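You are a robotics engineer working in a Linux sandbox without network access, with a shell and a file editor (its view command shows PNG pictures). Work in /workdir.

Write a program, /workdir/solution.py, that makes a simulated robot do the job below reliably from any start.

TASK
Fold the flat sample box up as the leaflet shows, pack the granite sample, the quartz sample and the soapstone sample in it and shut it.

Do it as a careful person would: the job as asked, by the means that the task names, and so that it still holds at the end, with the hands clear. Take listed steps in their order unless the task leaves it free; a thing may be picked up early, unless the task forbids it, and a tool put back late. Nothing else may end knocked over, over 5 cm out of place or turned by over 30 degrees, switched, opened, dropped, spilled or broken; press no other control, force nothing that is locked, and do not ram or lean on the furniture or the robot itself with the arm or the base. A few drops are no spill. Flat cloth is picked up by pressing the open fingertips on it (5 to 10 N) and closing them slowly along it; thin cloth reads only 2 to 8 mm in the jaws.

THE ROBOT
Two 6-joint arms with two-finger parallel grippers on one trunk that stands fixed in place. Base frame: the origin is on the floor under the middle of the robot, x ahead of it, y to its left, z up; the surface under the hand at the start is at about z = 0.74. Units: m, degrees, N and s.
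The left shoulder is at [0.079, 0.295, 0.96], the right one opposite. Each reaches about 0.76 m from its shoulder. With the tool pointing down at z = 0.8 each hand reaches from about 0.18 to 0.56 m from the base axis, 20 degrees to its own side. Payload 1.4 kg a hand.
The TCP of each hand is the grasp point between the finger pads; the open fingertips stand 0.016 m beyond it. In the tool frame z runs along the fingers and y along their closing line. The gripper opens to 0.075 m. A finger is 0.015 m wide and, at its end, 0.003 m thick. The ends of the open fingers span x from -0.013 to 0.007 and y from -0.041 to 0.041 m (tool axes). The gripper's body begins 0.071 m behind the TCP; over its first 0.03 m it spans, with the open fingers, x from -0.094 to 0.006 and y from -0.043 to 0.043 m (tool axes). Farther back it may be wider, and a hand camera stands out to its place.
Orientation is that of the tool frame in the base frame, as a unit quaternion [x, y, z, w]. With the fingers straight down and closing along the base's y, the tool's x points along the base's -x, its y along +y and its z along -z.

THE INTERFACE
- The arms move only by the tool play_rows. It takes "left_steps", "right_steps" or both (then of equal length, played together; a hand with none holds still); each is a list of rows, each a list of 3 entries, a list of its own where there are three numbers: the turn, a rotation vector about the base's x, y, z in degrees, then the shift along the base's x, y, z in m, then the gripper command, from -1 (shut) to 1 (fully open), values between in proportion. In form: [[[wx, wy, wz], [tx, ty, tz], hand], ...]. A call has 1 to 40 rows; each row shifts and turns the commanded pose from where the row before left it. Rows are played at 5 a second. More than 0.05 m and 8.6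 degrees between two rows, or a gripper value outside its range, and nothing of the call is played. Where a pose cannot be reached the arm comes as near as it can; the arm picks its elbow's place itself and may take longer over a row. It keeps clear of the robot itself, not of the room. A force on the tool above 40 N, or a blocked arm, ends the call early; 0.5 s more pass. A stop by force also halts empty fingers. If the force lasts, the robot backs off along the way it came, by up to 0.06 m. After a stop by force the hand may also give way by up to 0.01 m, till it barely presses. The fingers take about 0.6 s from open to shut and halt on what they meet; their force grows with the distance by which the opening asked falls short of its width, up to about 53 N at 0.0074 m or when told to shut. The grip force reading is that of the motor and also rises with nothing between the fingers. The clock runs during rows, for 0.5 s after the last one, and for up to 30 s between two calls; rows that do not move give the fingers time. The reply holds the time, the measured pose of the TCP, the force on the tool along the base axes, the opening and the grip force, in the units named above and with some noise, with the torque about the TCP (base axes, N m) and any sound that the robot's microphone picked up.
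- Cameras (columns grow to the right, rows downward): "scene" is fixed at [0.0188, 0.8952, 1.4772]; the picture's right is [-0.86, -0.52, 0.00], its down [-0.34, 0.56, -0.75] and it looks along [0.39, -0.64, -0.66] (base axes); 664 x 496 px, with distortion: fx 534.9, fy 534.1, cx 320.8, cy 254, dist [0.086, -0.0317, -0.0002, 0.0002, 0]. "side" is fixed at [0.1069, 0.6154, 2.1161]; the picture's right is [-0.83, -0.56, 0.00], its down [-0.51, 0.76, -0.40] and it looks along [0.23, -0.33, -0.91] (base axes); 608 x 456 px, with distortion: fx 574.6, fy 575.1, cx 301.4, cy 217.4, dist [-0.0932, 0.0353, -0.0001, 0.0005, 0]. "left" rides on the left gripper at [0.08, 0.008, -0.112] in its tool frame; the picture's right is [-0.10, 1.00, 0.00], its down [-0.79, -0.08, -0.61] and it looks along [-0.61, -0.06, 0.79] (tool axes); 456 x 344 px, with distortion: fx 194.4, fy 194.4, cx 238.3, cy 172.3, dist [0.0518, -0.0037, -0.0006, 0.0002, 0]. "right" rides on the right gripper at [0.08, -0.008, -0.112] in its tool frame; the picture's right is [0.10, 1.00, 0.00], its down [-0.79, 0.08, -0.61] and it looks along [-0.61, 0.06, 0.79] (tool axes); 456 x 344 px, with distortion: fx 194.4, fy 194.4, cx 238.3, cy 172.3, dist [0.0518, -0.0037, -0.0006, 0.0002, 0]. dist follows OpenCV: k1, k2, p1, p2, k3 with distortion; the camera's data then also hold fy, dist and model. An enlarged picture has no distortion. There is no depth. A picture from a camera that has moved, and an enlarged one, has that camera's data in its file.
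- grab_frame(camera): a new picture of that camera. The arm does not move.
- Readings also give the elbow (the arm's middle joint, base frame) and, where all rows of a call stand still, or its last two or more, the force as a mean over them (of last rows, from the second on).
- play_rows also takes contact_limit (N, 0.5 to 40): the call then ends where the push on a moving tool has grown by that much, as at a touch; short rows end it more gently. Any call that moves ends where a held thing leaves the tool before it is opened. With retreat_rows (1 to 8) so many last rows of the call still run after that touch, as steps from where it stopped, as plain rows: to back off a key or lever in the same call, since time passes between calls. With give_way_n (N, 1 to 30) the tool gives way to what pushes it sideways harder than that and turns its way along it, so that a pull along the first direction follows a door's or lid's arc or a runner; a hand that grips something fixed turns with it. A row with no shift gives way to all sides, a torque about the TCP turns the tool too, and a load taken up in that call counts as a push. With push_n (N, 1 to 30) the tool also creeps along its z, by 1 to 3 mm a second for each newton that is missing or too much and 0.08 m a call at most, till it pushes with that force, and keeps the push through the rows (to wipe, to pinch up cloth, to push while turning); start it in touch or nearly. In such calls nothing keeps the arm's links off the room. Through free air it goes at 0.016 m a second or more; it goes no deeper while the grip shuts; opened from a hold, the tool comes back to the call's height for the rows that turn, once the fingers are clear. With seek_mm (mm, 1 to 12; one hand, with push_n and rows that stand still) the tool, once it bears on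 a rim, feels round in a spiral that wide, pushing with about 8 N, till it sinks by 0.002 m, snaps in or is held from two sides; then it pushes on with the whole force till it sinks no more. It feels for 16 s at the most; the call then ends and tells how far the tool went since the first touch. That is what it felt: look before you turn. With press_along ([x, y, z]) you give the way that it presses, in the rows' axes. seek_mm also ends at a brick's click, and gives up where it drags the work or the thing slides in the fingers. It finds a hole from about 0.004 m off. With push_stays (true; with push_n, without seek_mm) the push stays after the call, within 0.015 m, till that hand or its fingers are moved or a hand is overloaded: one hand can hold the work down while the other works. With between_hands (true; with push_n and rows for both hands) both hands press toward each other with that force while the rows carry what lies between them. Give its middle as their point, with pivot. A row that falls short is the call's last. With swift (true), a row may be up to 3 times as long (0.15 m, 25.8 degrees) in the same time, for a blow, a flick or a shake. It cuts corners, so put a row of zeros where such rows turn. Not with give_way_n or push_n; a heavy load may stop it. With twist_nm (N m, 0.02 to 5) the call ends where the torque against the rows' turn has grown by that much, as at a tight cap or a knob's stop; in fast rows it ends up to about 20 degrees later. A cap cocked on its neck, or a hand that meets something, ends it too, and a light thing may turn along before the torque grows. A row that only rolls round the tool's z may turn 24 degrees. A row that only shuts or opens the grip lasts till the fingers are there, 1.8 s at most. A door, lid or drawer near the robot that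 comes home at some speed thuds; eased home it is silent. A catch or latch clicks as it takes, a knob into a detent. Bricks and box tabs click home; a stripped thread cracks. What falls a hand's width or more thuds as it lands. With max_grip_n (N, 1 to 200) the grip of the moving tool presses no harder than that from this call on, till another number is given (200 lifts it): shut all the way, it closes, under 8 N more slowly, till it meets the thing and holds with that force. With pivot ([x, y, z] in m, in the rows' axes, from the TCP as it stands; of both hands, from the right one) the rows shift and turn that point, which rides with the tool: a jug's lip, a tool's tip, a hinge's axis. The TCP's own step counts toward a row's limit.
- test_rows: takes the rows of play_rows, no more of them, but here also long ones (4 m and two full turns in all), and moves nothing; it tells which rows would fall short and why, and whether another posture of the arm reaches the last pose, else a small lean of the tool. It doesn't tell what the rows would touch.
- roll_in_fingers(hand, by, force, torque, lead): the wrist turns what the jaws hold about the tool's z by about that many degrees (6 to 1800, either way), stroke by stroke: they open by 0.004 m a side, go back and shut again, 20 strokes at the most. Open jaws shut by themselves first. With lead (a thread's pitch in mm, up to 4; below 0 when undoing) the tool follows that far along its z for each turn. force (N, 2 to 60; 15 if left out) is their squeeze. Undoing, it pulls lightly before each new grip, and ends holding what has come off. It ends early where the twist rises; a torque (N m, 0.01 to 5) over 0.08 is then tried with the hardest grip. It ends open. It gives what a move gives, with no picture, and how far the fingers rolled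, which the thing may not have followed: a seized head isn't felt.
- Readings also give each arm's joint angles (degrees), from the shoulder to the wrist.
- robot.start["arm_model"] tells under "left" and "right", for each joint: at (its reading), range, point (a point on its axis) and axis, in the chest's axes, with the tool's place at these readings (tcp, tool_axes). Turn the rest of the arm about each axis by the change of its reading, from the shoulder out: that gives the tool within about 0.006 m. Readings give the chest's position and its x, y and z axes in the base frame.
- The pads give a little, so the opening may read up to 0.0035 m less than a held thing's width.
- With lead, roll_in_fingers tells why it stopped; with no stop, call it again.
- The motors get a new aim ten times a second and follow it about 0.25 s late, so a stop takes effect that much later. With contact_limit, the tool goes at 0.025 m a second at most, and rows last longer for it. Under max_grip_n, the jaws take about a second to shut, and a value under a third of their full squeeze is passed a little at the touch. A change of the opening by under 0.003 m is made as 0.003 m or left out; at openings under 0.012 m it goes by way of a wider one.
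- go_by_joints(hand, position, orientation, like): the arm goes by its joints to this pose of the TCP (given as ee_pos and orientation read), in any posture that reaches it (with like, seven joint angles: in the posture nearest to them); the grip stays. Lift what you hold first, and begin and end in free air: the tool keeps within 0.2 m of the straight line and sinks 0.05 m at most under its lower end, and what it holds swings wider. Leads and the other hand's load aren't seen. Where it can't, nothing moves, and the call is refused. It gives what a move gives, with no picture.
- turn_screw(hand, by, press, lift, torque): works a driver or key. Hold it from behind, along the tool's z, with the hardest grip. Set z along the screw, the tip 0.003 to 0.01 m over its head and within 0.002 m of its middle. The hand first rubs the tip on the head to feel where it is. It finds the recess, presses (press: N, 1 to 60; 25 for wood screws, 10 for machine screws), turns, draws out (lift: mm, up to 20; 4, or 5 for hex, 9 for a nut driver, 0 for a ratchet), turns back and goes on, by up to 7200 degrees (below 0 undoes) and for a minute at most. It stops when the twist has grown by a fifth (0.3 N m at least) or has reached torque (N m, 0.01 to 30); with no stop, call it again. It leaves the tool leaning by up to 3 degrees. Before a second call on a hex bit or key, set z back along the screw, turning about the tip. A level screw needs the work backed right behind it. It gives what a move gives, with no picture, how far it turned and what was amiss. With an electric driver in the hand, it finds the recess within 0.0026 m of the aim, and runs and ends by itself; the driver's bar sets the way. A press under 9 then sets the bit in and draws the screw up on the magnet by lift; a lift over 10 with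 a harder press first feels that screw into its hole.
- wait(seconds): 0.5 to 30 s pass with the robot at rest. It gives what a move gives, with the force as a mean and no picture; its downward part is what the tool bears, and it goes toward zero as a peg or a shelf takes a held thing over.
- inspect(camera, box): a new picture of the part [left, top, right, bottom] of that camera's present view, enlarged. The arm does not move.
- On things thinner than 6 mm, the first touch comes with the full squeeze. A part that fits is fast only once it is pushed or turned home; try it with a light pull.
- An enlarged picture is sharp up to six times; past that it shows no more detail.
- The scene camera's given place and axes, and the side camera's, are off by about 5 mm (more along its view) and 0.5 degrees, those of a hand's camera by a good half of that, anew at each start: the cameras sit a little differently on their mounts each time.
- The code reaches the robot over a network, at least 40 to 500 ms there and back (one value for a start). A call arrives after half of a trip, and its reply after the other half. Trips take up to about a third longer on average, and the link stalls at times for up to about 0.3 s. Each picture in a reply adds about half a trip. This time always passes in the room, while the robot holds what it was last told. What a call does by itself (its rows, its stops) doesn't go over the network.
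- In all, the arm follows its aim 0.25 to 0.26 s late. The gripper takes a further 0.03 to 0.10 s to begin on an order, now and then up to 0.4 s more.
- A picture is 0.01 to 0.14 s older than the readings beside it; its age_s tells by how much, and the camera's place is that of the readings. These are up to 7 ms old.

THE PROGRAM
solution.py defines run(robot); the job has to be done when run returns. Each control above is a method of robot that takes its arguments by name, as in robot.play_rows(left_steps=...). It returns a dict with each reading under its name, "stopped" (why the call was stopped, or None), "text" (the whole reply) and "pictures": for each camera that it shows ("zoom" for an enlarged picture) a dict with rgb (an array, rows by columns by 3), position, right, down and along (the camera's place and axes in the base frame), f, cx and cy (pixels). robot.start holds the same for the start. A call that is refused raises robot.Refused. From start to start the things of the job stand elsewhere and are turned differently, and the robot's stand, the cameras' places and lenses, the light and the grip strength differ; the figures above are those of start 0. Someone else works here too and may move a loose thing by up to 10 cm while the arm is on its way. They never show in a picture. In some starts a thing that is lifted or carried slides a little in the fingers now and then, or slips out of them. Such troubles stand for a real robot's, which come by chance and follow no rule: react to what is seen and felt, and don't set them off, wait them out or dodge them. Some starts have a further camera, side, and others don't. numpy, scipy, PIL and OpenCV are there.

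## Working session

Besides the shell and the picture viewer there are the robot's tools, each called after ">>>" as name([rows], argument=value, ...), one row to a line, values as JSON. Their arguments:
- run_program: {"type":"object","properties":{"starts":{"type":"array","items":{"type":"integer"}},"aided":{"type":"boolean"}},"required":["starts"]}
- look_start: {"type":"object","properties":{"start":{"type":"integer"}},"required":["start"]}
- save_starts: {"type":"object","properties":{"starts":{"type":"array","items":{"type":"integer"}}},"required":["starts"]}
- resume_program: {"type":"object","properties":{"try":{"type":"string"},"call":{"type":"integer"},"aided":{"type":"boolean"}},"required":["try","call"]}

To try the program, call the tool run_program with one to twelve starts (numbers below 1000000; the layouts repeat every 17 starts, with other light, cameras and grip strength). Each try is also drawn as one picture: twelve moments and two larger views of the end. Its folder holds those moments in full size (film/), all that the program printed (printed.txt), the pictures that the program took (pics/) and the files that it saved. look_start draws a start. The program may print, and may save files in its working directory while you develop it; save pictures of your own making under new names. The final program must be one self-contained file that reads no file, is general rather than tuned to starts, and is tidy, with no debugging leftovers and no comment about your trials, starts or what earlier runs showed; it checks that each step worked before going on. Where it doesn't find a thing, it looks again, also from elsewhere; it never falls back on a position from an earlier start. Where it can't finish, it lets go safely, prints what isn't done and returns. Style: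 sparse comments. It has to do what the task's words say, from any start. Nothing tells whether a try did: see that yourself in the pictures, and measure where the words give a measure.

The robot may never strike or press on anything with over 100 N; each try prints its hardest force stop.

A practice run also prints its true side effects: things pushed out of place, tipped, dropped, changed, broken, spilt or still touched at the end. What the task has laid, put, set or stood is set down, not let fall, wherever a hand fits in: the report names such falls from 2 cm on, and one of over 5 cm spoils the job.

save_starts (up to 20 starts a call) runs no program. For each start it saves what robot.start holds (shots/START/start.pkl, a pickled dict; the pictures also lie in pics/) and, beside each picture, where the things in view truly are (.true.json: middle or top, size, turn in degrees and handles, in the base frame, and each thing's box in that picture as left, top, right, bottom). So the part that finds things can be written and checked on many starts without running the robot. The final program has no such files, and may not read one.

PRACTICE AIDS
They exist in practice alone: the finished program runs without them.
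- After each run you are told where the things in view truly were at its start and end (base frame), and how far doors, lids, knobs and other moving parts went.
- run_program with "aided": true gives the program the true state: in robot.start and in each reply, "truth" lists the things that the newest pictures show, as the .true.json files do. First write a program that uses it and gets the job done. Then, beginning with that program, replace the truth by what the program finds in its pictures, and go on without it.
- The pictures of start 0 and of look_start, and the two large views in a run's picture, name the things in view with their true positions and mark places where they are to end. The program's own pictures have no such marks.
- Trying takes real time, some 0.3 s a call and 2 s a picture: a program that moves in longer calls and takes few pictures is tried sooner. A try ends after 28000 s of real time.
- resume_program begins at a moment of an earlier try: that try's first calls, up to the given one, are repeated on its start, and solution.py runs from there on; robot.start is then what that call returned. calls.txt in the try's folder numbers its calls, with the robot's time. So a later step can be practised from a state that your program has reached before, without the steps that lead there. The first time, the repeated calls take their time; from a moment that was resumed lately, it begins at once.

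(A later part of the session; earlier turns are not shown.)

```bash
cd /workdir; cat src/d_vision.py src/e_world.py src/e_z_room.py
```

```text
# ---------------------------------------------------------------- pictures

class View:
    """An undistorted picture with its pinhole camera."""

    def __init__(self, picture):
        self.f, self.centre = picture['f'], np.array([picture['cx'], picture['cy']])
        self.p = np.array(picture['position'], float)
        self.R = Rotation.from_matrix(np.c_[picture['right'], picture['down'], picture['along']]).as_matrix()
        rgb = np.ascontiguousarray(picture['rgb'][..., :3])
        self.size = np.array(rgb.shape[1::-1])
        self.blind = np.zeros(rgb.shape[:2], np.uint8)
        if picture.get('dist') is not None:
            K = np.array([[self.f, 0, self.centre[0]], [0, self.f, self.centre[1]], [0, 0, 1]])
            lens = K.copy()
            lens[1, 1] = picture.get('fy', self.f)
            maps = cv2.initUndistortRectifyMap(lens, np.array(picture['dist']), None, K, tuple(self.size), cv2.CV_32FC1)
            rgb = cv2.remap(rgb, *maps, cv2.INTER_CUBIC, borderMode=cv2.BORDER_REPLICATE)
            self.blind = cv2.remap(self.blind, *maps, cv2.INTER_NEAREST, borderValue=1)
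        self.rgb = rgb
        soft = cv2.GaussianBlur(rgb.astype(np.float32), (0, 0), .6)
        self.light = np.log(soft.mean(2) + 25)
        self.warmth = (soft[..., 0] - soft[..., 2]) / (soft.sum(2) + 120)
        self.table = np.zeros(3)

    def colours(self, blur):
        """Brightness, redness and greenness, relative to the table's."""
        tone = np.log(cv2.GaussianBlur(self.rgb.astype(np.float32), (0, 0), blur) + 25)
        return (tone @ np.array([[1 / 3, 1, -.5], [1 / 3, 0, 1], [1 / 3, -1, -.5]]) - self.table).astype(np.float32)

    def cardness(self):
        return np.clip((self.colours(1)[..., 1] - .17) / .05, -1, 1) * (self.blind == 0)

    def stoneness(self):
        colours = self.colours(.8)
        return np.clip(np.minimum((.28 - colours[..., 1]) / .1, (off_table(colours) - .9) / .6), 0, 1)

    def read(self, image, P):
        """An image's values at points in space; zero where they are not in view."""
        values = self.sample(image, self.project(P))
        return (values.T * self.sees(P).T).T

    def project(self, P):
        Q = (P - self.p) @ self.R
        return Q[..., :2] / np.maximum(Q[..., 2:], .01) * self.f + self.centre

    def rays(self, uv):
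        return unit(np.c_[(uv - self.centre) / self.f, np.ones(len(uv))]) @ self.R.T

    def sample(self, image, uv):
        count = uv.size // 2
        flat = np.resize(uv.astype(np.float32), (count // 1000 + 1, 1000, 2))
        values = cv2.remap(image, flat, None, cv2.INTER_LINEAR, borderMode=cv2.BORDER_REPLICATE)
        return values.reshape(-1, *image.shape[2:])[:count].reshape(uv.shape[:-1] + image.shape[2:])

    def sees(self, P):
        uv = self.project(P)
        ok = ((P - self.p) @ self.R[:, 2] > .03) & (uv > 3).all(-1) & (uv < self.size - 4).all(-1)
        i = np.clip(uv, 0, self.size - 1).astype(int)
        return ok & (self.blind[i[..., 1], i[..., 0]] == 0)

    def cover(self, blocks, pad):
        for block in blocks:
            depth = (block - self.p) @ self.R[:, 2]
            if depth.max() > .02:
                hull = cv2.convexHull(np.clip(self.project(block), -9000, 9000).astype(np.int32))
                cv2.fillConvexPoly(self.blind, hull, 1)
                cv2.polylines(self.blind, [hull], True, 1, int(2 * pad * self.f / max(depth.mean(), .1)) + 1)

    def across(self, P, along, outward):
        """Picture normals of edges, and how a shift of their points shows along those."""
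        uv = self.project(P)
        t = unit(self.project(P + along * 1e-4) - uv + 1e-9)
        n = np.c_[t[:, 1], -t[:, 0]]
        Q = (P - self.p) @ self.R
        gain = np.c_[n, -(n * Q[:, :2]).sum(1) / Q[:, 2]] @ self.R.T * (self.f / Q[:, 2:])
        flip = np.where((gain * outward).sum(1) < 0, -1, 1)[:, None]
        return uv, n * flip, gain * flip


def off_table(colours):
    """Below 1 for the table's colour, in light or shade."""
    light, red, green = np.moveaxis(colours, -1, 0)
    return np.sqrt((red / .05) ** 2 + (green / .022) ** 2 + (np.maximum(np.maximum(light - .07, -.8 - light), 0) / .08) ** 2)


def peaks(response, offsets, reach):
    """Best peak of each row near offset zero: its place and strength."""
    j = (response[:, 1:-1] * np.exp(-.5 * (offsets[1:-1] / reach[:, None]) ** 2)).argmax(1) + 1
    i = np.arange(len(j))
    a, b, c = response[i, j - 1], response[i, j], response[i, j + 1]
    fine = np.clip((a - c) / np.minimum(a - 2 * b + c, -1e-6), -1, 1) / 2
    return offsets[j] + fine * (offsets[1] - offsets[0]), b


def finger_outline(hand, opening):
    """Silhouette of the gripper as its own camera sees it: points, directions, outward normals."""
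    g, k = opening * 500, -SIDE[hand]
    lines = [((-.45, -k * 22, -71.5), (-.45, -k * 6, -71.5), (0, 0, 1))]
    for s in (1, -1):
        lines += [((-14.75, s * g, 4), (-37.1, s * g, -30), (-1, 0, 1)),
                  ((7, s * (g + 1.44), 12), (7, s * (g + 4.86), -6), (0, s, 0)),
                  ((7, s * (g + 7.77), -18), (7, s * (g + 17.84), -42), (0, s, 0)),
                  ((4.25, s * (g + 1.2), 16), (4.25, s * (g + 1.8), 16), (0, 0, 1))]
    a, b, n = np.repeat(np.array(lines), 5, 0).transpose(1, 0, 2)
    return (a + (b - a) * np.tile(np.linspace(0, 1, 5), len(lines))[:, None]) / 1000, unit(b - a), n


# ---------------------------------------------------------------- estimation

class World:
    """Kalman estimate of the arms' and cameras' errors together with the state of the box."""
    SLOT = {'left': 0, 'right': 15, 'scene': 30, 'side': 36}
    BOX = 42
    JITTER = np.r_[[.0008] * 3, np.radians([.2] * 3)]

    def __init__(self, arms, postures):
        self.arms = arms
        self.x = np.zeros(self.BOX + 5 + len(NAMES))
        arm = np.r_[np.radians([.7, 1, 1.3, 3, 1.8, 1.8]), [.006] * 3, [.0035] * 3, np.radians([.3] * 3)]
        fixed = np.r_[[.007] * 3, np.radians([.5] * 3)]
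        root = np.diag(np.r_[arm, arm, fixed, fixed, np.full(5 + len(NAMES), 1e-4)])
        for hand, q in postures.items():
            k = self.SLOT[hand]
            p, _, P, A = arms[hand].chain(q)
            root[k + 6:k + 9, k:k + 6] = -np.cross(A, p - P).T * arm[:6]
        self.cov = root @ root.T
        self.x[self.BOX + 2] = TABLE

    @property
    def box(self):
        return Box(self.x[self.BOX:])

    def loosen(self, index, sigma, value=None):
        i = self.BOX + index
        if value is not None:
            self.x[i] = value
            self.cov[i, :] = self.cov[:, i] = 0
        self.cov[i, i] += sigma ** 2

    def disturb(self, shift=.006, yaw=3.):
        for i, sigma in ((0, shift), (1, shift), (5, np.radians(yaw))):
            self.loosen(i, sigma)

    def expect(self, name, deg, sigma):
        self.loosen(5 + PANEL[name], np.radians(sigma), np.radians(deg))

    def put(self, p, yaw, shift=.01, turn=3.):
        for i, (value, sigma) in enumerate(zip([p[0], p[1], TABLE, 0, 0, np.radians(yaw)],
                                               [shift, shift, 1e-4, 1e-4, 1e-4, np.radians(turn)])):
            self.loosen(i, sigma, value)

    def tool(self, hand, q, x=None):
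        """True pose of the tool, from joint angles that already allow for sag and play."""
        e = (self.x if x is None else x)[self.SLOT[hand]:]
        p, R = self.arms[hand].fk(q + e[:6])
        return p + e[6:9], R

    def joints(self, hand, p, R):
        e = self.x[self.SLOT[hand]:]
        q, margin = self.arms[hand].ik(p - e[6:9], R)
        return q - e[:6], min(margin, self.arms[hand].margin(q - e[:6]))

    def camera(self, view, x):
        e = x[self.SLOT[view.name]:]
        p, R = view.mount
        if view.name not in SIDE:
            return p + e[:3], rexp(e[3:6]) @ R
        tp, tR = self.tool(view.name, view.postures[view.name][0], x)
        return tp + tR @ (p + e[9:12]), tR @ rexp(e[12:15]) @ R

    def aim(self, view):
        """Give the view its estimated camera pose and mask the arms out."""
        view.p, view.R = self.camera(view, self.x)
        for hand, (q, opening) in view.postures.items():
            p, R = self.tool(hand, q)
            own = hand == view.name
            view.cover([b @ R.T + p for b in hand_blocks(opening)[:7 if own else 9]], .003 if own else .008)
            if not own:
                view.cover(self.arms[hand].link_blocks(q), .012)
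        return view

    def sensitivity(self, view):
        G = np.zeros((6, len(self.x)))
        p, R = self.camera(view, self.x)
        k = self.SLOT[view.name]
        for i in range(k, k + (15 if view.name in SIDE else 6)):
            x = self.x.copy()
            x[i] += 1e-5
            p1, R1 = self.camera(view, x)
            G[:, i] = np.r_[p1 - p, rlog(R1 @ R.T)] / 1e-5
        return G

    def fit_mount(self, view, opening):
        """Find the hand camera on its mount from the outline of the fingers in a mean picture."""
        P, along, out = finger_outline(view.name, opening)
        k = slice(self.SLOT[view.name] + 9, self.SLOT[view.name] + 15)
        prior, e = np.linalg.inv(self.cov[k, k]), self.x[k].copy()
        for reach in (14, 10, 6, 3, 2):
            view.p, view.R = view.mount[0] + e[:3], rexp(e[3:]) @ view.mount[1]
            uv, n, gain = view.across(P, along, out)
            s = np.arange(-reach - 1, reach + 1.1, .5)
            f = np.exp(view.sample(view.light, uv[:, None] + s[:, None] * n[:, None]))
            off, strength = peaks(f[:, 4:] - f[:, :-4], s[2:-2], np.full(len(P), 2. * reach))
            J, d = -np.c_[gain, np.cross(P - view.p, gain)], np.zeros(6)
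            for scale in (reach, reach / 2, reach / 3, reach / 3):
                w = (strength > 12) / (1 + ((off - J @ d) / scale) ** 2) ** 2 / 4
                info = J.T @ (J * w[:, None])
                d = np.linalg.solve(info + prior, J.T @ (w * off) - prior @ (e - self.x[k]))
            e += d
        if w.mean() > .1:
            self.x[k], self.cov[k, k] = e, np.linalg.inv(info + prior)

    def fit(self, views, stages=(2.5, 1.6, .9, .45, .2, .05)):
        """Pull the estimate onto the card's edges in the views; tells the share of edges found."""
        n = len(self.x)
        cov = np.zeros((n + 6 * len(views),) * 2)
        cov[:n, :n] = self.cov
        cov[n:, n:] = np.diag(np.concatenate([self.JITTER ** 2 * (1 if v.name in SIDE else .01) for v in views]))
        start = np.r_[self.x, np.zeros(6 * len(views))]
        prior, y = np.linalg.inv(cov), start.copy()
        gains = [self.sensitivity(v) for v in views]
        for stage in stages:
            box, rows = Box(y[self.BOX:n]), []
            for k, (view, G) in enumerate(zip(views, gains)):
                jitter = slice(n + 6 * k, n + 6 * k + 6)
                p, R = self.camera(view, y)
                view.p, view.R = p + y[jitter][:3], rexp(y[jitter][3:]) @ R
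                edges = Edges(view, box)
                J = np.zeros((len(edges.P), len(y)))
                J[:, :n], J[:, jitter] = edges.by_camera @ G, edges.by_camera
                J[:, self.BOX:n] = edges.by_box
                reach = stage * np.sqrt(((J @ cov) * J).sum(1)) + 2.5 * edges.sigma
                rows.append((J, reach, edges.sigma, *edges.search(reach)))
            J, reach, sigma, off, found = (np.concatenate(c) for c in zip(*rows))
            d = np.zeros(len(y))
            for share in (.8, .5, .3, .2, .2):
                w = found / (1 + ((off - J @ d) / np.maximum(share * reach, 1.5 * sigma)) ** 2) ** 2
                info = J.T @ (J * (w / (4 * sigma ** 2))[:, None])
                d = np.linalg.solve(info + prior, J.T @ (w * off / (4 * sigma ** 2)) - prior @ (y - start))
            y += d
        self.x, self.cov = y[:n], np.linalg.inv(info + prior)[:n, :n]
        self.cov = (self.cov + self.cov.T) / 2
        return (w > .4).sum() / max(len(w), 1)

    def trial(self, views, shapes, pose=None):
        """What a fit would give, begun from a pose and from the best of the shapes: share, state and covariance."""
        trials, shape = [], {}
        for _ in range(2):
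            other = copy.copy(self)
            other.x, other.cov = self.x.copy(), self.cov.copy()
            if pose:
                other.put(*pose)
            for name, deg in shape.items():
                other.expect(name, deg, 5)
            trials.append((other.fit(views), other.x, other.cov))
            if shape or not shapes:
                break
            scores = rate_shapes(views, other.box, [{name: other.box.angle[name] for name in shapes[0]}] + shapes)
            self.scores = scores[0], scores[1:].max(), shapes[scores[1:].argmax()]  #dbg
            if scores.max() < scores[0] + 7:
                break
            shape = shapes[scores.argmax() - 1]
        for view in views:
            view.p, view.R = self.camera(view, self.x)
        return trials[-1]

    def near(self, views, p, yaw):
        steps = np.arange(-.03, .031, .005)
        return find_card(views, self.box, p + grid(steps, steps, [0]), yaw + np.arange(-9, 10, 3))

    def accept(self, views, trial, least=.3):
        """Take a fit over if the views bear it out."""
        self.share = trial[0]  #dbg
        if trial[0] > least:
            self.x, self.cov = trial[1:]
            for view in views:
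                view.p, view.R = self.camera(view, self.x)
        return trial[0] > least

    def update(self, views, shapes=()):
        best = self.trial(views, shapes)
        if best[0] < .47:
            other = self.trial(views, shapes, self.near(views, self.box.p, self.box.yaw))
            best = other if other[0] > best[0] + .07 else best
        return self.accept(views, best)


class Edges:
    """The pieces of the card's rim that a view should show."""

    def __init__(self, view, box):
        R = box.Rs[RIM_PANEL]
        P, out = box.rim(), np.einsum('nij,nj->ni', R, RIM_NORMAL)
        ray = unit(P - view.p)
        face = R[:, :, 2] * -np.sign((R[:, :, 2] * ray).sum(1))[:, None]
        P = P + face * THICK / 2
        along = np.cross(out, face)
        ok = view.sees(P) & ((RIM_HINGE == 0) | (abs(box.state[5 + RIM_HINGE]) > .5)) & (abs((along * ray).sum(1)) < .95)
        ok[ok] = box.depth(view.p, unit(P[ok] - view.p)) > norm(P[ok] - view.p) - .004
        self.view, self.index = view, np.flatnonzero(ok)
        self.P, out, face, along = P[ok], out[ok], face[ok], along[ok]
        self.uv, self.n, gain = view.across(self.P, along, out)
        self.half = view.project(self.P + along * RIM_HALF[ok, None]) - self.uv
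        self.cut = np.maximum(-(gain * face).sum(1) * THICK, 0) * (RIM_HINGE[ok] == 0)
        scale = norm(gain)
        self.free = np.isinf(box.depth(view.p, view.rays(self.uv + self.n * (self.cut + .0035 * scale)[:, None])))
        self.sigma = np.hypot(.35, scale * np.where(RIM_HINGE[ok] == 0, .0005, .001))
        self.by_camera = -np.c_[gain, np.cross(self.P - view.p, gain)]
        turns = (np.cross(self.P[:, None] - box.pivots, gain[:, None]) * box.axes).sum(2) * CARRIED_BY[RIM_PANEL[ok]]
        self.by_box = np.c_[gain, np.cross(self.P - box.p, gain), turns[:, 1:]]

    def response(self, span):
        s = np.arange(-span - 1.5, span + 1.6, .5)
        uv = (self.uv[:, None, None] + s[:, None, None] * self.n[:, None, None]
              + np.linspace(-1, 1, 4)[:, None] * self.half[:, None, None])
        warmth, light = (self.view.sample(image, uv).mean(2) for image in (self.view.warmth, self.view.light))
        clear = self.view.sample(self.view.blind, uv[:, 3:-3, 0]) == 0
        dw, dl = warmth[:, :-6] - warmth[:, 6:], light[:, :-6] - light[:, 6:]
        inner = np.where(self.cut[:, None] > 1, dl, abs(dl)) / .12
        step = np.interp(light[:, :-6] + light[:, 6:], 2 * np.log([245, 268]), (.04, .016))     # glare flattens colours
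        return s[3:-3], np.where(self.free[:, None], dw / step, inner) * clear

    def search(self, reach):
        if not len(reach):
            return reach, reach
        offsets, response = self.response(np.ceil(min(reach.max(), 80)))
        off, strength = peaks(response * (abs(offsets) < reach[:, None] + 1), offsets, reach)
        return off, (strength > 1) * 1.


def rate_shapes(views, box, shapes):
    """How well each set of fold angles explains the edges and the card's colour in the views."""
    moving = CARRIED_BY[:, [PANEL[name] for name in shapes[0]]].any(1)
    boxes, scores = [box.folded(shape) for shape in shapes], np.zeros(len(shapes))
    P = np.vstack([b.faces()[moving[FACE_PANEL]] for b in boxes])
    P = P[np.unique(np.round(P / .008), axis=0, return_index=True)[1]]
    for view in views:
        card, rays = view.read(view.cardness(), P), unit(P - view.p)
        for i, b in enumerate(boxes):
            edges = Edges(view, b)
            found = edges.search(2.5 * edges.sigma)[1][moving[RIM_PANEL[edges.index]]]
            scores[i] += (found - .4).sum() + .5 * (card * np.isfinite(b.depth(view.p, rays))).sum() * moving[RIM_PANEL].sum() / len(P)
    return scores
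# ---------------------------------------------------------------- finding things

def table_colour(views):
    """The table's colour for one camera, from its wide views."""
    P = grid(np.arange(.25, .65, .01), np.arange(-.3, .7, .01), [TABLE])
    C = np.vstack([(v.read(v.colours(1.5), P) + v.table)[v.sees(P)] for v in views])
    if len(C) < 100:
        return None
    C = C[abs(C[:, 1] - np.percentile(C[:, 1], 15)) < .035]
    C = C[abs(C[:, 2] - np.median(C[:, 2])) < .03]
    return np.r_[np.percentile(C[:, 0], 65), np.median(C[:, 1:], 0)]


def find_card(views, box, centres, yaws):
    """The place and turn at which the box's panels cover the most card colour."""
    images, P = [v.cardness() for v in views], box.faces() - box.p
    scores = [sum(v.read(image, centres[:, None] + P @ rot(Z, yaw - box.yaw).T).sum(1) for v, image in zip(views, images))
              for yaw in yaws]
    j, i = np.unravel_index(np.argmax(scores), np.shape(scores))
    return centres[i], yaws[j]


class Room:
    """What stands on the table: all space through which no camera sees the bare table or the blank."""
    CORNER, CELL, SHAPE = np.array([.25, -.32, TABLE + .005]), .01, (60, 100, 30)

    def __init__(self, views, box):
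        P = self.CORNER + np.moveaxis(np.indices(self.SHAPE), 0, -1) * self.CELL
        clear = np.zeros(self.SHAPE)
        for view in views:
            bare = (off_table(view.colours(1.5)) < 1).astype(np.uint8)
            for name, outline in zip(NAMES, OUTLINE):
                corners = view.project(np.array([box.on(name, *p) for p in outline])).astype(np.int32)
                cv2.fillPoly(bare, [np.clip(corners, -9000, 9000)], 1)
            bare = cv2.morphologyEx(cv2.medianBlur(bare, 5), cv2.MORPH_CLOSE, np.ones((7, 7)))
            clear += view.read(cv2.erode(bare, np.ones((3, 3))).astype(np.float32), P)
        taken = np.cumprod(clear < [1.5] + [.5] * (self.SHAPE[2] - 1), 2) > 0
        self.footprint = ndimage.binary_opening(taken[..., 0], np.ones((3, 3)))
        # The leaflet's stand leans back, which hides the space over its foot from every camera.
        depth = np.zeros(self.SHAPE[:2])
        for i, row in enumerate(self.footprint):
            depth[i] = (depth[i - 1] + 1) * row
        taken &= (np.arange(self.SHAPE[2]) < 3 + 1.5 * depth[..., None]) & self.footprint[..., None]
        labels = ndimage.label(self.footprint)[0]
        tall = np.isin(labels, labels[taken[..., 19]])[..., None]
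        low = np.arange(self.SHAPE[2]) < 4
        self.fields = [ndimage.distance_transform_edt(~(taken & kept)) * self.CELL if (taken & kept).any()
                       else np.ones(self.SHAPE) for kept in (tall | low, tall)]

    def distance(self, P, tall=False):
        cell = (P - self.CORNER) / self.CELL
        i = np.clip(np.round(cell), 0, np.array(self.SHAPE) - 1).astype(int)
        return np.hypot(self.fields[tall][i[..., 0], i[..., 1], i[..., 2]], norm(cell - i) * self.CELL) - self.CELL / 2


STONE = np.array([.042, .1, .02])
TINTS = {'granite': (-.35, .07, -.03), 'quartz': (.3, .08, -.03), 'soapstone': (-.2, -.03, .14)}


class Stone:
    """A sample lying flat: the middle of its underside and the heading of its short side."""

    def __init__(self, p, yaw, score=1.):
        self.p, self.yaw, self.score = p, yaw, score

    def points(self, across, along, up=(1,)):
        return self.p + (grid(across, along, up) * STONE) @ rot(Z, self.yaw).T

    def unlike(self, name, views):
        P = self.points(np.linspace(-.25, .25, 4), np.linspace(-.28, .28, 6))
        colours = np.vstack([v.read(v.colours(1), P)[v.sees(P)] for v in views])
        return norm((np.median(colours, 0) - TINTS[name]) / (.3, .15, .05))


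def find_stones(views, places, yaws, slack=.005):
    """Stones among the given places and turns, best first."""
    images = [v.stoneness() for v in views]
    tops = places + Z * STONE[2]
    places = places[sum(v.read(image - .4, tops) for v, image in zip(views, images)) > 0]
    long, short = grid((-1, 1), np.linspace(-.8, .8, 6), [0]), grid(np.linspace(-.6, .6, 4), (-1, 1), [0])
    found = []
    for yaw in yaws:
        R = rot(Z, yaw)
        border = places[:, None] + np.vstack([long, short]) * STONE / 2 @ R.T + Z * STONE[2]
        out = np.vstack([long * X, short * Y]) @ R.T
        score, seen = np.zeros((2, len(places)))
        for view, image in zip(views, images):
            flank = ((view.p - places) @ out.T > 0)[..., None] * Z * STONE[2]
            inner, outer = border - out * slack, border + out * slack - flank
            ok = view.sees(inner) & view.sees(outer)
            score += ((view.read(image, inner) - view.read(image, outer)) * ok).mean(1)
            seen += ok.mean(1)
        score /= seen + .25
        found += [Stone(places[i], yaw, score[i]) for i in np.flatnonzero(score > .25)]
    stones = []
    while found:
        best = max(found, key=lambda s: s.score)
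        R = rot(Z, best.yaw)
        close = (abs((np.array([s.p for s in found]) - best.p) @ R)[:, :2] < (.036, .07)).all(1)
        near = [s for s, c in zip(found, close) if c and s.score > best.score - .025]
        found = [s for s, c in zip(found, close) if not c]
        stones.append(Stone(np.mean([s.p for s in near], 0), best.yaw + np.mean([wrap(s.yaw - best.yaw, 180) for s in near]),
                            best.score))
    return stones


def refine_stone(views, stone, reach=.012, turn=10):
    steps = np.arange(-reach, reach + .001, .002)
    places = grid(stone.p[0] + steps, stone.p[1] + steps, stone.p[2:])
    return next(iter(find_stones(views, places, stone.yaw + np.arange(-turn, turn + 1, 2.5), .003)), None)
```

```bash
cd /workdir; cat src/f_motion.py src/g_plan.py src/h_work.py
```

```text
# ---------------------------------------------------------------- motion

OPEN = 0.075
STAND = 0.165               # how near even a command may come to the robot's stand
STRAIN = np.radians(16), .13       # an arm that trails its command by much more, at a joint or the tool, counts as blocked


def fingertip(side, gap, x=0.):
    """Inner corner of a fingertip in the tool frame."""
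    return np.array([x, side * gap / 2, TIP])


class Way:
    """A true pose of the tool, with its opening and the pushes that it is to give."""

    def __init__(self, R, point, at=(0, 0, 0), gap=None, pushes=()):
        self.R, self.p, self.gap, self.pushes = R, point - R @ at, gap, pushes

    def moved(self, shift, gap=None):
        return Way(self.R, self.p + shift, gap=self.gap if gap is None else gap)

    def pushing(self, at, force):
        return Way(self.R, self.p, gap=self.gap, pushes=[*self.pushes, (at, force)])

    def eased(self, share):
        return Way(self.R, self.p, gap=self.gap, pushes=[(at, force * share) for at, force in self.pushes])

    @property
    def tip(self):
        return self.p + self.R[:, 2] * TIP


class Hand:
    """Turns true poses into commands for a soft arm, and its readings into joint angles."""

    def __init__(self, start, name):
        self.name, self.arm = name, Arm(start, name)
        self.lead, self.load, self.asked = np.zeros(6), np.zeros(6), OPEN
        self.read(start)
        self.halt()
        camera = View(start['pictures'][name])
        p, R = self.pose
        self.mount = R.T @ (camera.p - p), R.T @ camera.R

    def read(self, reply):
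        if self.name + '_ee_pos' in reply:
            R = Rotation.from_quat(reply[self.name + '_orientation']).as_matrix()
            self.pose = np.array(reply[self.name + '_ee_pos']), R
            self.q = (self.arm.ik(*self.pose)[0] + np.radians(reply[self.name + '_joint angles'])[self.arm.joints]) / 2
            self.gap, self.squeeze = reply[self.name + '_opening'], reply[self.name + '_gripper_force']
            self.force = np.array(reply[self.name + '_contact_force'])

    def halt(self, aim=None):
        self.aim, self.goal, self.trim = self.q if aim is None else aim, self.q, np.zeros(6)
        self.load = SERVO * (self.aim - self.q)

    def relax(self):
        """At rest in free air, the command can be no farther from the readings than friction allows."""
        self.aim = self.q + np.clip(self.aim - self.q, -2 * FRICTION, 2 * FRICTION)

    @property
    def posture(self):
        lag = self.goal - self.q
        load = self.load + SERVO * (lag - np.clip(lag, -FRICTION / 2, FRICTION / 2))
        return self.q + self.arm.sag(self.q) - PLAY * self.lead - GEAR * load

    def strain(self, q, pushes, gap):
        """Joint torques for the pushes, and the share of them that can be asked for."""
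        if not pushes:
            return np.zeros(6), 1
        load = self.arm.torque(q, pushes)
        share, at = 1 / max(1, abs(load / SERVO).max() / STRAIN[0]), self.arm.fk(q)[0]
        while share > .3:
            p, R = self.arm.fk(q + share * load / SERVO)
            if norm(p - at) < STRAIN[1] and ((SHUT_CLOUD + CLOUD_SPREAD * gap) @ R[0]).min() + p[0] > STAND + .005:
                break
            share -= .04
        return load, share

    def command(self, q, pushes=(), gap=None):
        self.load = np.multiply(*self.strain(q, pushes, max(gap or 0, self.gap)))
        goal = q - self.arm.sag(q) + GEAR * self.load
        self.lead = np.clip(self.lead + (goal - self.goal) / np.radians(.15), -1, 1)
        self.goal = goal
        return goal + self.load / SERVO + (.9 * FRICTION + PLAY) * self.lead + self.trim

    def step(self, q):
        (p0, R0), (p1, R1) = self.arm.fk(self.aim), self.arm.fk(q)
        self.aim = q
        return np.degrees(rlog(R1 @ R0.T)), p1 - p0


class Body:
    """The robot's two hands and its cameras."""

    def __init__(self, robot):
        self.robot = robot
        self.hands = {name: Hand(robot.start, name) for name in SIDE}
        self.fixed = {name: View(picture) for name, picture in robot.start['pictures'].items() if name not in SIDE}
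        self.world = World({n: h.arm for n, h in self.hands.items()}, {n: h.posture for n, h in self.hands.items()})
        self.tables, self.jammed, self.clicks = {}, False, 0

    def call(self, control, **arguments):
        reply = getattr(self.robot, control)(**arguments)
        for hand in self.hands.values():
            hand.read(reply)
        self.clicks += str(reply.get('heard')).count('click')
        return reply

    def here(self, name):
        hand = self.hands[name]
        p, R = self.world.tool(name, hand.posture)
        return Way(R, p, gap=hand.asked)

    def play(self, aims, pace=.02, turn=6., **options):
        """Play joint aims and openings, as many for each hand; tells whether all were played."""
        rows, passed = {name: [] for name in aims}, {name: [(self.hands[name].aim, self.hands[name].asked)] for name in aims}
        for row in zip(*aims.values()):
            moves = [self.hands[name].step(q) for name, (q, _) in zip(aims, row)]
            n = int(max(max(norm(w) / turn, norm(d) / pace) for w, d in moves)) + 1
            for name, (q, gap), (w, d) in zip(aims, row, moves):
                hand = self.hands[name]
                gaps = np.linspace(hand.asked, hand.asked if gap is None else np.clip(gap, 0, OPEN), n + 1)[1:]
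                rows[name] += [[(w / n).tolist(), (d / n).tolist(), float(2 * g / OPEN - 1)] for g in gaps]
                passed[name] += zip(np.linspace(passed[name][-1][0], q, n + 1)[1:], gaps)
                hand.asked = gaps[-1]
        total = len(next(iter(rows.values())))
        for part in np.array_split(np.arange(total), (total + 39) // 40):
            reply = self.call('play_rows', **{name + '_steps': rows[name][part[0]:part[-1] + 1] for name in rows}, **options)
            lag_log(self, rows, reply)  #dbg
            self.jammed = bool(reply['stopped']) and 'left the tool' not in reply['stopped']
            short = {key.split()[0]: str(reply[key]) for key in reply if 'out of reach' in key}
            if reply['stopped'] or short:
                last = re.search(r'row (\d+)', reply['stopped'] or ' '.join(short.values()))
                i = part[0] + (min(int(last[1]), len(part)) if last else len(part))
                for name in rows:
                    (before, _), (aim, self.hands[name].asked) = passed[name][i - 1:i + 1]
                    self.hands[name].halt((before + aim) / 2 if name in short else aim)
                for name in SIDE if reply['stopped'] else ():
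                    self.hands[name].halt()
                return False
        return True

    def follow(self, paths, **options):
        aims = {}
        for name, ways in paths.items():
            aims[name] = []
            for way in ways:
                q, margin = self.world.joints(name, way.p, way.R)
                if margin < -3:
                    raise Trouble('the %s hand cannot reach its work' % name)
                aims[name].append((q, way))
        return self.play({name: [(self.hands[name].command(q, way.pushes, way.gap), way.gap) for q, way in aims[name]]
                          for name in aims}, **options)

    def glide(self, name, way, step=.012, **options):
        """Move on a straight line, easing the pushes in."""
        here = self.here(name)
        w = rlog(way.R @ here.R.T)
        n = int(max(norm(way.p - here.p) / step, norm(w) / .1)) + 1
        ways = [Way(rexp(w * t) @ here.R, here.p + (way.p - here.p) * t, gap=way.gap, pushes=way.pushes)
                for t in np.linspace(0, 1, n + 1)[1:]]
        return self.follow({name: ways}, **options)

    def settle(self, name, way, tolerance=.0008):
        """Work the friction's lag out of a pose in free air."""
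        hand = self.hands[name]
        self.glide(name, way)
        settle_log(self, name, way)  #dbg
        if self.here(name).p[2] > way.p[2] + .012:
            raise Trouble('the %s hand has come down on something' % name)
        for _ in range(3):
            here = self.here(name)
            if norm(here.p - way.p) + .05 * norm(rlog(here.R @ way.R.T)) < tolerance:
                break
            miss = self.world.joints(name, way.p, way.R)[0] - hand.posture
            off = abs(miss) > np.radians(.07)
            stuck = off & (miss * hand.lead > 0)
            hand.trim += np.clip(miss, -.02, .02) * np.where(stuck, 1, .5 * off)
            hand.lead = np.where(off, np.sign(miss), hand.lead)
            self.follow({name: [way]})

    def jaws(self, name, gap, rows=1, **options):
        return self.play({name: [(self.hands[name].aim, gap)] * rows}, **options)

    def view(self, name, picture):
        view = View(picture)
        view.name, view.table = name, self.tables.get(name, view.table)
        view.mount = self.hands[name].mount if name in SIDE else (self.fixed[name].p, self.fixed[name].R)
        view.postures = {n: (h.posture, h.gap) for n, h in self.hands.items()}
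        return self.world.aim(view)

    def picture(self, name, around=None):
        """A picture of a camera, enlarged to the given points if there are any."""
        if around is None:
            return self.view(name, self.call('grab_frame', camera=name)['pictures'][name])
        camera = self.fixed[name]
        uv = camera.project(around)
        low, high = np.clip(uv.min(0) - 12, 0, camera.size - 60), np.clip(uv.max(0) + 12, 60, camera.size)
        reply = self.call('inspect', camera=name, box=[int(v) for v in np.r_[low, np.maximum(high, low + 60)]])
        return self.view(name, reply['pictures']['zoom'])
# ---------------------------------------------------------------- clearance and travel

REST = 9                    # rows for which the arm goes on settling after a fast move, unseen by its motors


def raised(q, by):
    return q - np.radians(by) * np.array([0, 1, .3, -1.3 if q[3] + np.radians(by) < 1.2 else 0, 0, 0])


class Planner(Body):
    """Keeps the arms off the table, the card, the other things and each other."""

    def solid(self, name, q, gap):
        p, R = self.world.tool(name, q)
        centres, radii = self.hands[name].arm.link_balls(q)
        points = (SHUT_CLOUD + CLOUD_SPREAD * gap) @ R.T + p
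        return np.vstack([points, centres]), np.r_[np.zeros(len(points)), radii]

    def standing(self, name):
        return self.solid(name, self.hands[name].posture, self.hands[name].gap)

    def clearance(self, solid, box, other=None, working=False):
        """Least distance to anything; the fingers of a working hand may touch the card and the table."""
        P, r = solid
        n = len(SHUT_CLOUD)
        body = np.r_[SHUT_CLOUD[:, 2] < -.05 if working else np.ones(n, bool), np.ones(len(P) - n, bool)]
        card = box.distance(P[body]) - r[body]
        moving = np.r_[:n, n + 8:len(P)]
        mount = norm(np.maximum(P[moving][:, ::2] - [STAND - .005, .89], 0)) - r[moving]
        things = np.where(body, self.room.distance(P), self.room.distance(P, tall=True)) - r
        least = min(card.min(), (P[body, 2] - r[body]).min() - TABLE, mount.min(), things.min(),
                    (cdist(P[:n], P[n:n + 6]) - r[n:n + 6]).min())
        if other is not None:
            least = min(least, (cdist(P, other[0]) - r[:, None] - other[1]).min() - .025)
        return least

    def rate(self, name, ways, boxes, other=None, enough=-9.):
        """How comfortably a hand can take these poses: 1 is ample, below 0 it cannot."""
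        joints = [self.world.joints(name, way.p, way.R) for way in ways]
        worth = min(1., min(margin for _, margin in joints) / 12)
        for (q, _), way, box in zip(joints, ways, itertools.cycle(boxes)):
            if worth > enough:
                worth = min(worth, self.clearance(self.solid(name, q, way.gap), box, other, True) / .015,
                            self.hands[name].strain(q, way.pushes, way.gap)[1] * 2.5 - 1)
        return worth

    def travel(self, name, way, rest=REST):
        """Go through free air, by way of higher poses where the direct way is not clear."""
        hand, box, other = self.hands[name], self.world.box, self.standing(OTHER[name])
        gap = max(hand.gap, hand.asked if way.gap is None else way.gap)
        ends = [hand.posture, self.world.joints(name, way.p, way.R)[0]]

        def free(q):
            return self.clearance(self.solid(name, q, gap), box, other)

        def between(stops):
            return [a + (b - a) * t for a, b in zip(stops, stops[1:])
                    for t in np.linspace(0, 1, int(abs(b - a).max() / .08) + 2)[1:]]

        routes = [ends] + [[ends[0], raised(ends[0], a), raised(ends[1], b), ends[1]]
                           for a, b in ((6, 6), (12, 12), (4, 20), (20, 4), (20, 20), (30, 30), (42, 42))]
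        for base in (ends[0][0], ends[1][0], (ends[0][0] + ends[1][0]) / 2):
            for roll in (ends[0][5], ends[1][5]):
                high = np.r_[base, np.radians([-10, 85, 55, 90]), roll]
                routes.append([ends[0], raised(ends[0], 15), high, raised(ends[1], 15), ends[1]])
        floor = [free(q) - .003 for q in ends]
        best = None
        for route in routes:
            qs = between(route)
            spare = min(free(q) - min(.025, *[f + .04 * abs(q - e).max() for f, e in zip(floor, ends)]) for q in qs)
            if best is None or spare > best[0]:
                best = spare, qs
            if spare > 0:
                break
        if best[0] < -.02:
            raise Trouble('the %s hand finds no free way' % name)
        if not self.play({name: [(hand.command(q), way.gap) for q in best[1] + ends[1:] * rest]}, pace=.04, turn=8):
            raise Trouble('the %s hand was stopped on its way' % name)
        relax_log(self, name)  #dbg
        hand.relax()
# ---------------------------------------------------------------- skills

NEAR, FAR = (0, 95, 75), (10, 85, 65)
PARKING = {'left': -62, 'right': -10}


def keyed(keys, steps):
    """Rows that lead from the first key through the others, with so many steps for each stretch."""
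    keys = np.array(keys, float)
    return [a + (b - a) * t for a, b, n in zip(keys, keys[1:], itertools.cycle(steps)) for t in np.linspace(0, 1, n + 1)[1:]]


def bends(name):
    return [{name: a} for a in range(-48 if name in EARS else 0, 113, 4)]


def foremost(R, along):
    """The point of the shut fingertips that leads in a direction."""
    w = np.clip(R.T @ along / .1, -1, 1)
    return np.array([.007 * w[0], .003 * w[1], TIP])


class Worker(Planner):
    """Looking, choosing a stance, pinning the card with one hand and working on it with the other."""

    def __init__(self, robot):
        super().__init__(robot)
        self.hold = None        # the hand that pins the card, and its pose
        self.shapes = ()        # the shapes that the fold in hand may have been left in

    @property
    def box(self):
        return self.world.box

    def pictures(self, cameras, around):
        return [self.picture(c, None if c in SIDE else around) for c in cameras if c in SIDE or c in self.fixed]

    def look(self, *cameras, loose=1., shapes=()):
        """Correct the estimate by new pictures; where they fit it poorly, look again, with the fixed cameras too."""
        around = np.vstack([self.box.folded(shape).rim() for shape in [{}, *shapes[::7]]])
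        views = self.pictures(cameras, around)
        self.world.disturb(.003 * loose, 1.2 * loose)
        if not self.world.accept(views, self.world.trial(views, shapes), .42):
            self.call('wait', seconds=1.5)
            views = self.pictures([*cameras, *[name for name in self.fixed if name not in cameras]], around)
            if not self.world.update(views, shapes):
                raise Trouble('the box is not where it was')
        return views

    def review(self, views, names):
        """Judge anew how each of these panels stands."""
        for name in names:
            shapes = [{name: self.box.angle[name]}] + bends(name)
            scores = rate_shapes(views, self.box, shapes)
            review_log(self, name, shapes, scores)  #dbg
            if scores.max() > scores[0] + 5:
                self.expect(shapes[scores.argmax()], 5)
        if not self.world.update(views):
            raise Trouble('the box is not where it was')

    def expect(self, angles, doubt):
        for name, angle in angles.items():
            self.world.expect(name, angle, doubt)

    def check(self, cameras, expected, doubt=5):
        """See how the fold in hand has turned out."""
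        self.expect(expected, doubt)
        self.look(*cameras, loose=1.7, shapes=self.shapes)

    def lookout(self, name, turn, pitch=NEAR):
        p, R = self.world.tool(name, np.radians([turn, *pitch, 90, 0]))
        return Way(R, p)

    def parked(self, name):
        return self.solid(name, np.radians([PARKING[name], *NEAR, 90, 0]), OPEN)

    def park(self, name):
        way = self.lookout(name, PARKING[name])
        if norm(self.here(name).p - way.p) > .03:
            self.travel(name, way, 0)

    def withdraw(self, name, shift=.06 * Z):
        """Take a hand out of touch, as far as it can reach."""
        self.hands[name].trim *= 0
        here = self.here(name)
        for share in (1, .75, .5, .25):
            if self.world.joints(name, here.p + shift * share, here.R)[1] > 1:
                return self.glide(name, here.moved(shift * share), step=.02)
        hand = self.hands[name]
        return self.play({name: [(hand.command(raised(hand.posture, 6)), None)]})

    def choose(self, options, boxes, other=None):
        """The best of the options (cost, hand, ways, stance): its worth, hand, stance and ways."""
        best = -9, None, None, None
        for cost, name, ways, stance in sorted(options, key=lambda option: option[0]):
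            if 1 - cost > best[0]:
                worth = self.rate(name, ways, boxes, other or self.parked(OTHER[name]), best[0] + cost) - cost
                if worth > best[0]:
                    best = worth, name, stance, ways
        return best

    def swept(self, name, ways):
        solids = [self.solid(name, self.world.joints(name, way.p, way.R)[0], way.gap) for way in ways]
        P, r = (np.concatenate(column) for column in zip(*solids))
        kept = np.unique(np.c_[np.round(P / .02), r], axis=0, return_index=True)[1]
        return P[kept], r[kept]

    def plan_hold(self, name, box, spots, leans, gap, force, other):
        """The best way of pinning the flat card at one of the spots: its worth and the pose."""
        rim = box.rim()
        upright, options = rim[rim[:, 2] > TABLE + .012], []
        for (u, v), lean, heading, k in itertools.product(spots, leans, range(0, 360, 20), (1, -1)):
            d = np.array([cos(heading), sin(heading), 0])
            if d @ unit(box.at(u, v) - self.hands[name].arm.points[0]) < .3:
                continue
            z, across = d * sin(lean) - Z * cos(lean), np.cross(Z, d)
            for y in [across] if gap else [across, np.cross(z, across)]:
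                R = frame(z, k * y)
                at = foremost(R, -Z)
                way = Way(R, box.at(u, v, THICK), at=at, gap=gap, pushes=[(at, -Z * force)])
                room = finger_distance((upright - way.p) @ R, gap).min() / .015
                options.append((lean / 300 + max(0, 1 - room), name, [way], way))
        worth, _, way, _ = self.choose(options, [box], other)
        return worth, way

    def land(self, name, way_on):
        """Set the fingertips down on their spot of the box before they push, and again if they are seen off it."""
        offset = np.zeros(3)
        for tolerance in (.0025, .003, .0035, .005):
            way = way_on(self.box)
            self.settle(name, way.moved(offset + Z * .005), .001)
            self.follow({name: [way.moved(offset + Z * z) for z in (.003, .001, -.001, -.002)]
                         + [way.eased(share) for share in (.15, .4, .7, 1, 1)]}, pace=.01)
            log('   landed', fmt((way.tip - self.here(name).tip) @ self.box.R * 1000))  #dbg
            self.look(name, loose=.3)
            miss = way_on(self.box).tip - self.here(name).tip
            log('     seen', fmt(miss @ self.box.R * 1000))  #dbg
            if abs(miss @ self.box.v) < tolerance:
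                return
            offset += .5 * np.clip(miss, -.006, .006) * (X + Y)
            self.follow({name: [way.eased(.3), way.moved(Z * .008)]})
            self.hands[name].trim *= 0
        raise Trouble('the %s hand finds no footing' % name)

    def pin(self, name, way):
        self.travel(name, way.moved(Z * .05))
        self.look(name)
        self.glide(name, way.moved(Z * .008))
        self.follow({name: [way.moved(0 * Z), way, way]}, pace=.01)
        self.hold = name, way

    def unpin(self):
        if self.hold:
            (name, way), self.hold = self.hold, None
            self.follow({name: [way.moved(0 * Z)]})
            self.withdraw(name)
            self.park(name)

    def work(self, name, ways, **options):
        """Follow the ways while the other hand, if it pins the card, takes up their pushes."""
        paths = {name: ways}
        if self.hold:
            holder, pin = self.hold
            paths[holder] = [pin.pushing(pin.pushes[0][0], -.5 * sum(f for _, f in way.pushes) * (X + Y)) for way in ways]
        if not self.follow(paths, **options) and self.jammed:
            raise Trouble('the %s hand met too much resistance' % name)

    def stroke(self, name, ways, every=2, most=3., gain=.5, pace=.01):
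        """Work along the ways, pushing harder where the fingertips fall behind."""
        hand, extra = self.hands[name], np.zeros(3)
        for i in range(0, len(ways), every):
            part = [way.pushing(Z * TIP, extra) for way in ways[i:i + every]]
            self.work(name, part, pace=pace)
            miss = part[-1].tip - self.here(name).tip
            trace(self, name, i, miss, extra)  #dbg
            p, R, P, A = hand.arm.chain(hand.q)
            J = np.cross(A, p + R @ Z * TIP - P)
            extra = extra + gain * np.linalg.solve(J.T @ (J / SERVO[:, None]), miss)
            extra *= min(1, most / max(norm(extra), 1e-9))

    def set_down(self, name):
        """Lower what a hand holds until it rests."""
        here = self.here(name)
        depth = max(here.tip[2] - TABLE, 0)
        self.follow({name: [here.moved(-Z * z) for z in np.arange(0, depth + .004, .004)]}, contact_limit=12)

    def let_go(self):
        """Stop pushing, open, back off and park both hands from wherever they are."""
        self.hold = None
        order = sorted(SIDE, key=lambda name: -self.here(name).p[2])
        for stage, name in itertools.product(range(2), order):
            hand = self.hands[name]
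            hand.trim *= 0
            try:
                if stage == 0:
                    if hand.asked < .03 < hand.gap and hand.squeeze > 25:
                        self.set_down(name)
                    self.play({name: [(hand.command(hand.posture), hand.gap + .012)] * 3}, max_grip_n=200)
                    continue
                if self.clearance(self.standing(name), self.box) < .03:
                    self.withdraw(name, -self.here(name).R[:, 2] * .03)
                    self.withdraw(name)
                self.park(name)
            except (Trouble, self.robot.Refused) as trouble:
                log('   let go:', trouble)  #dbg
                continue
```

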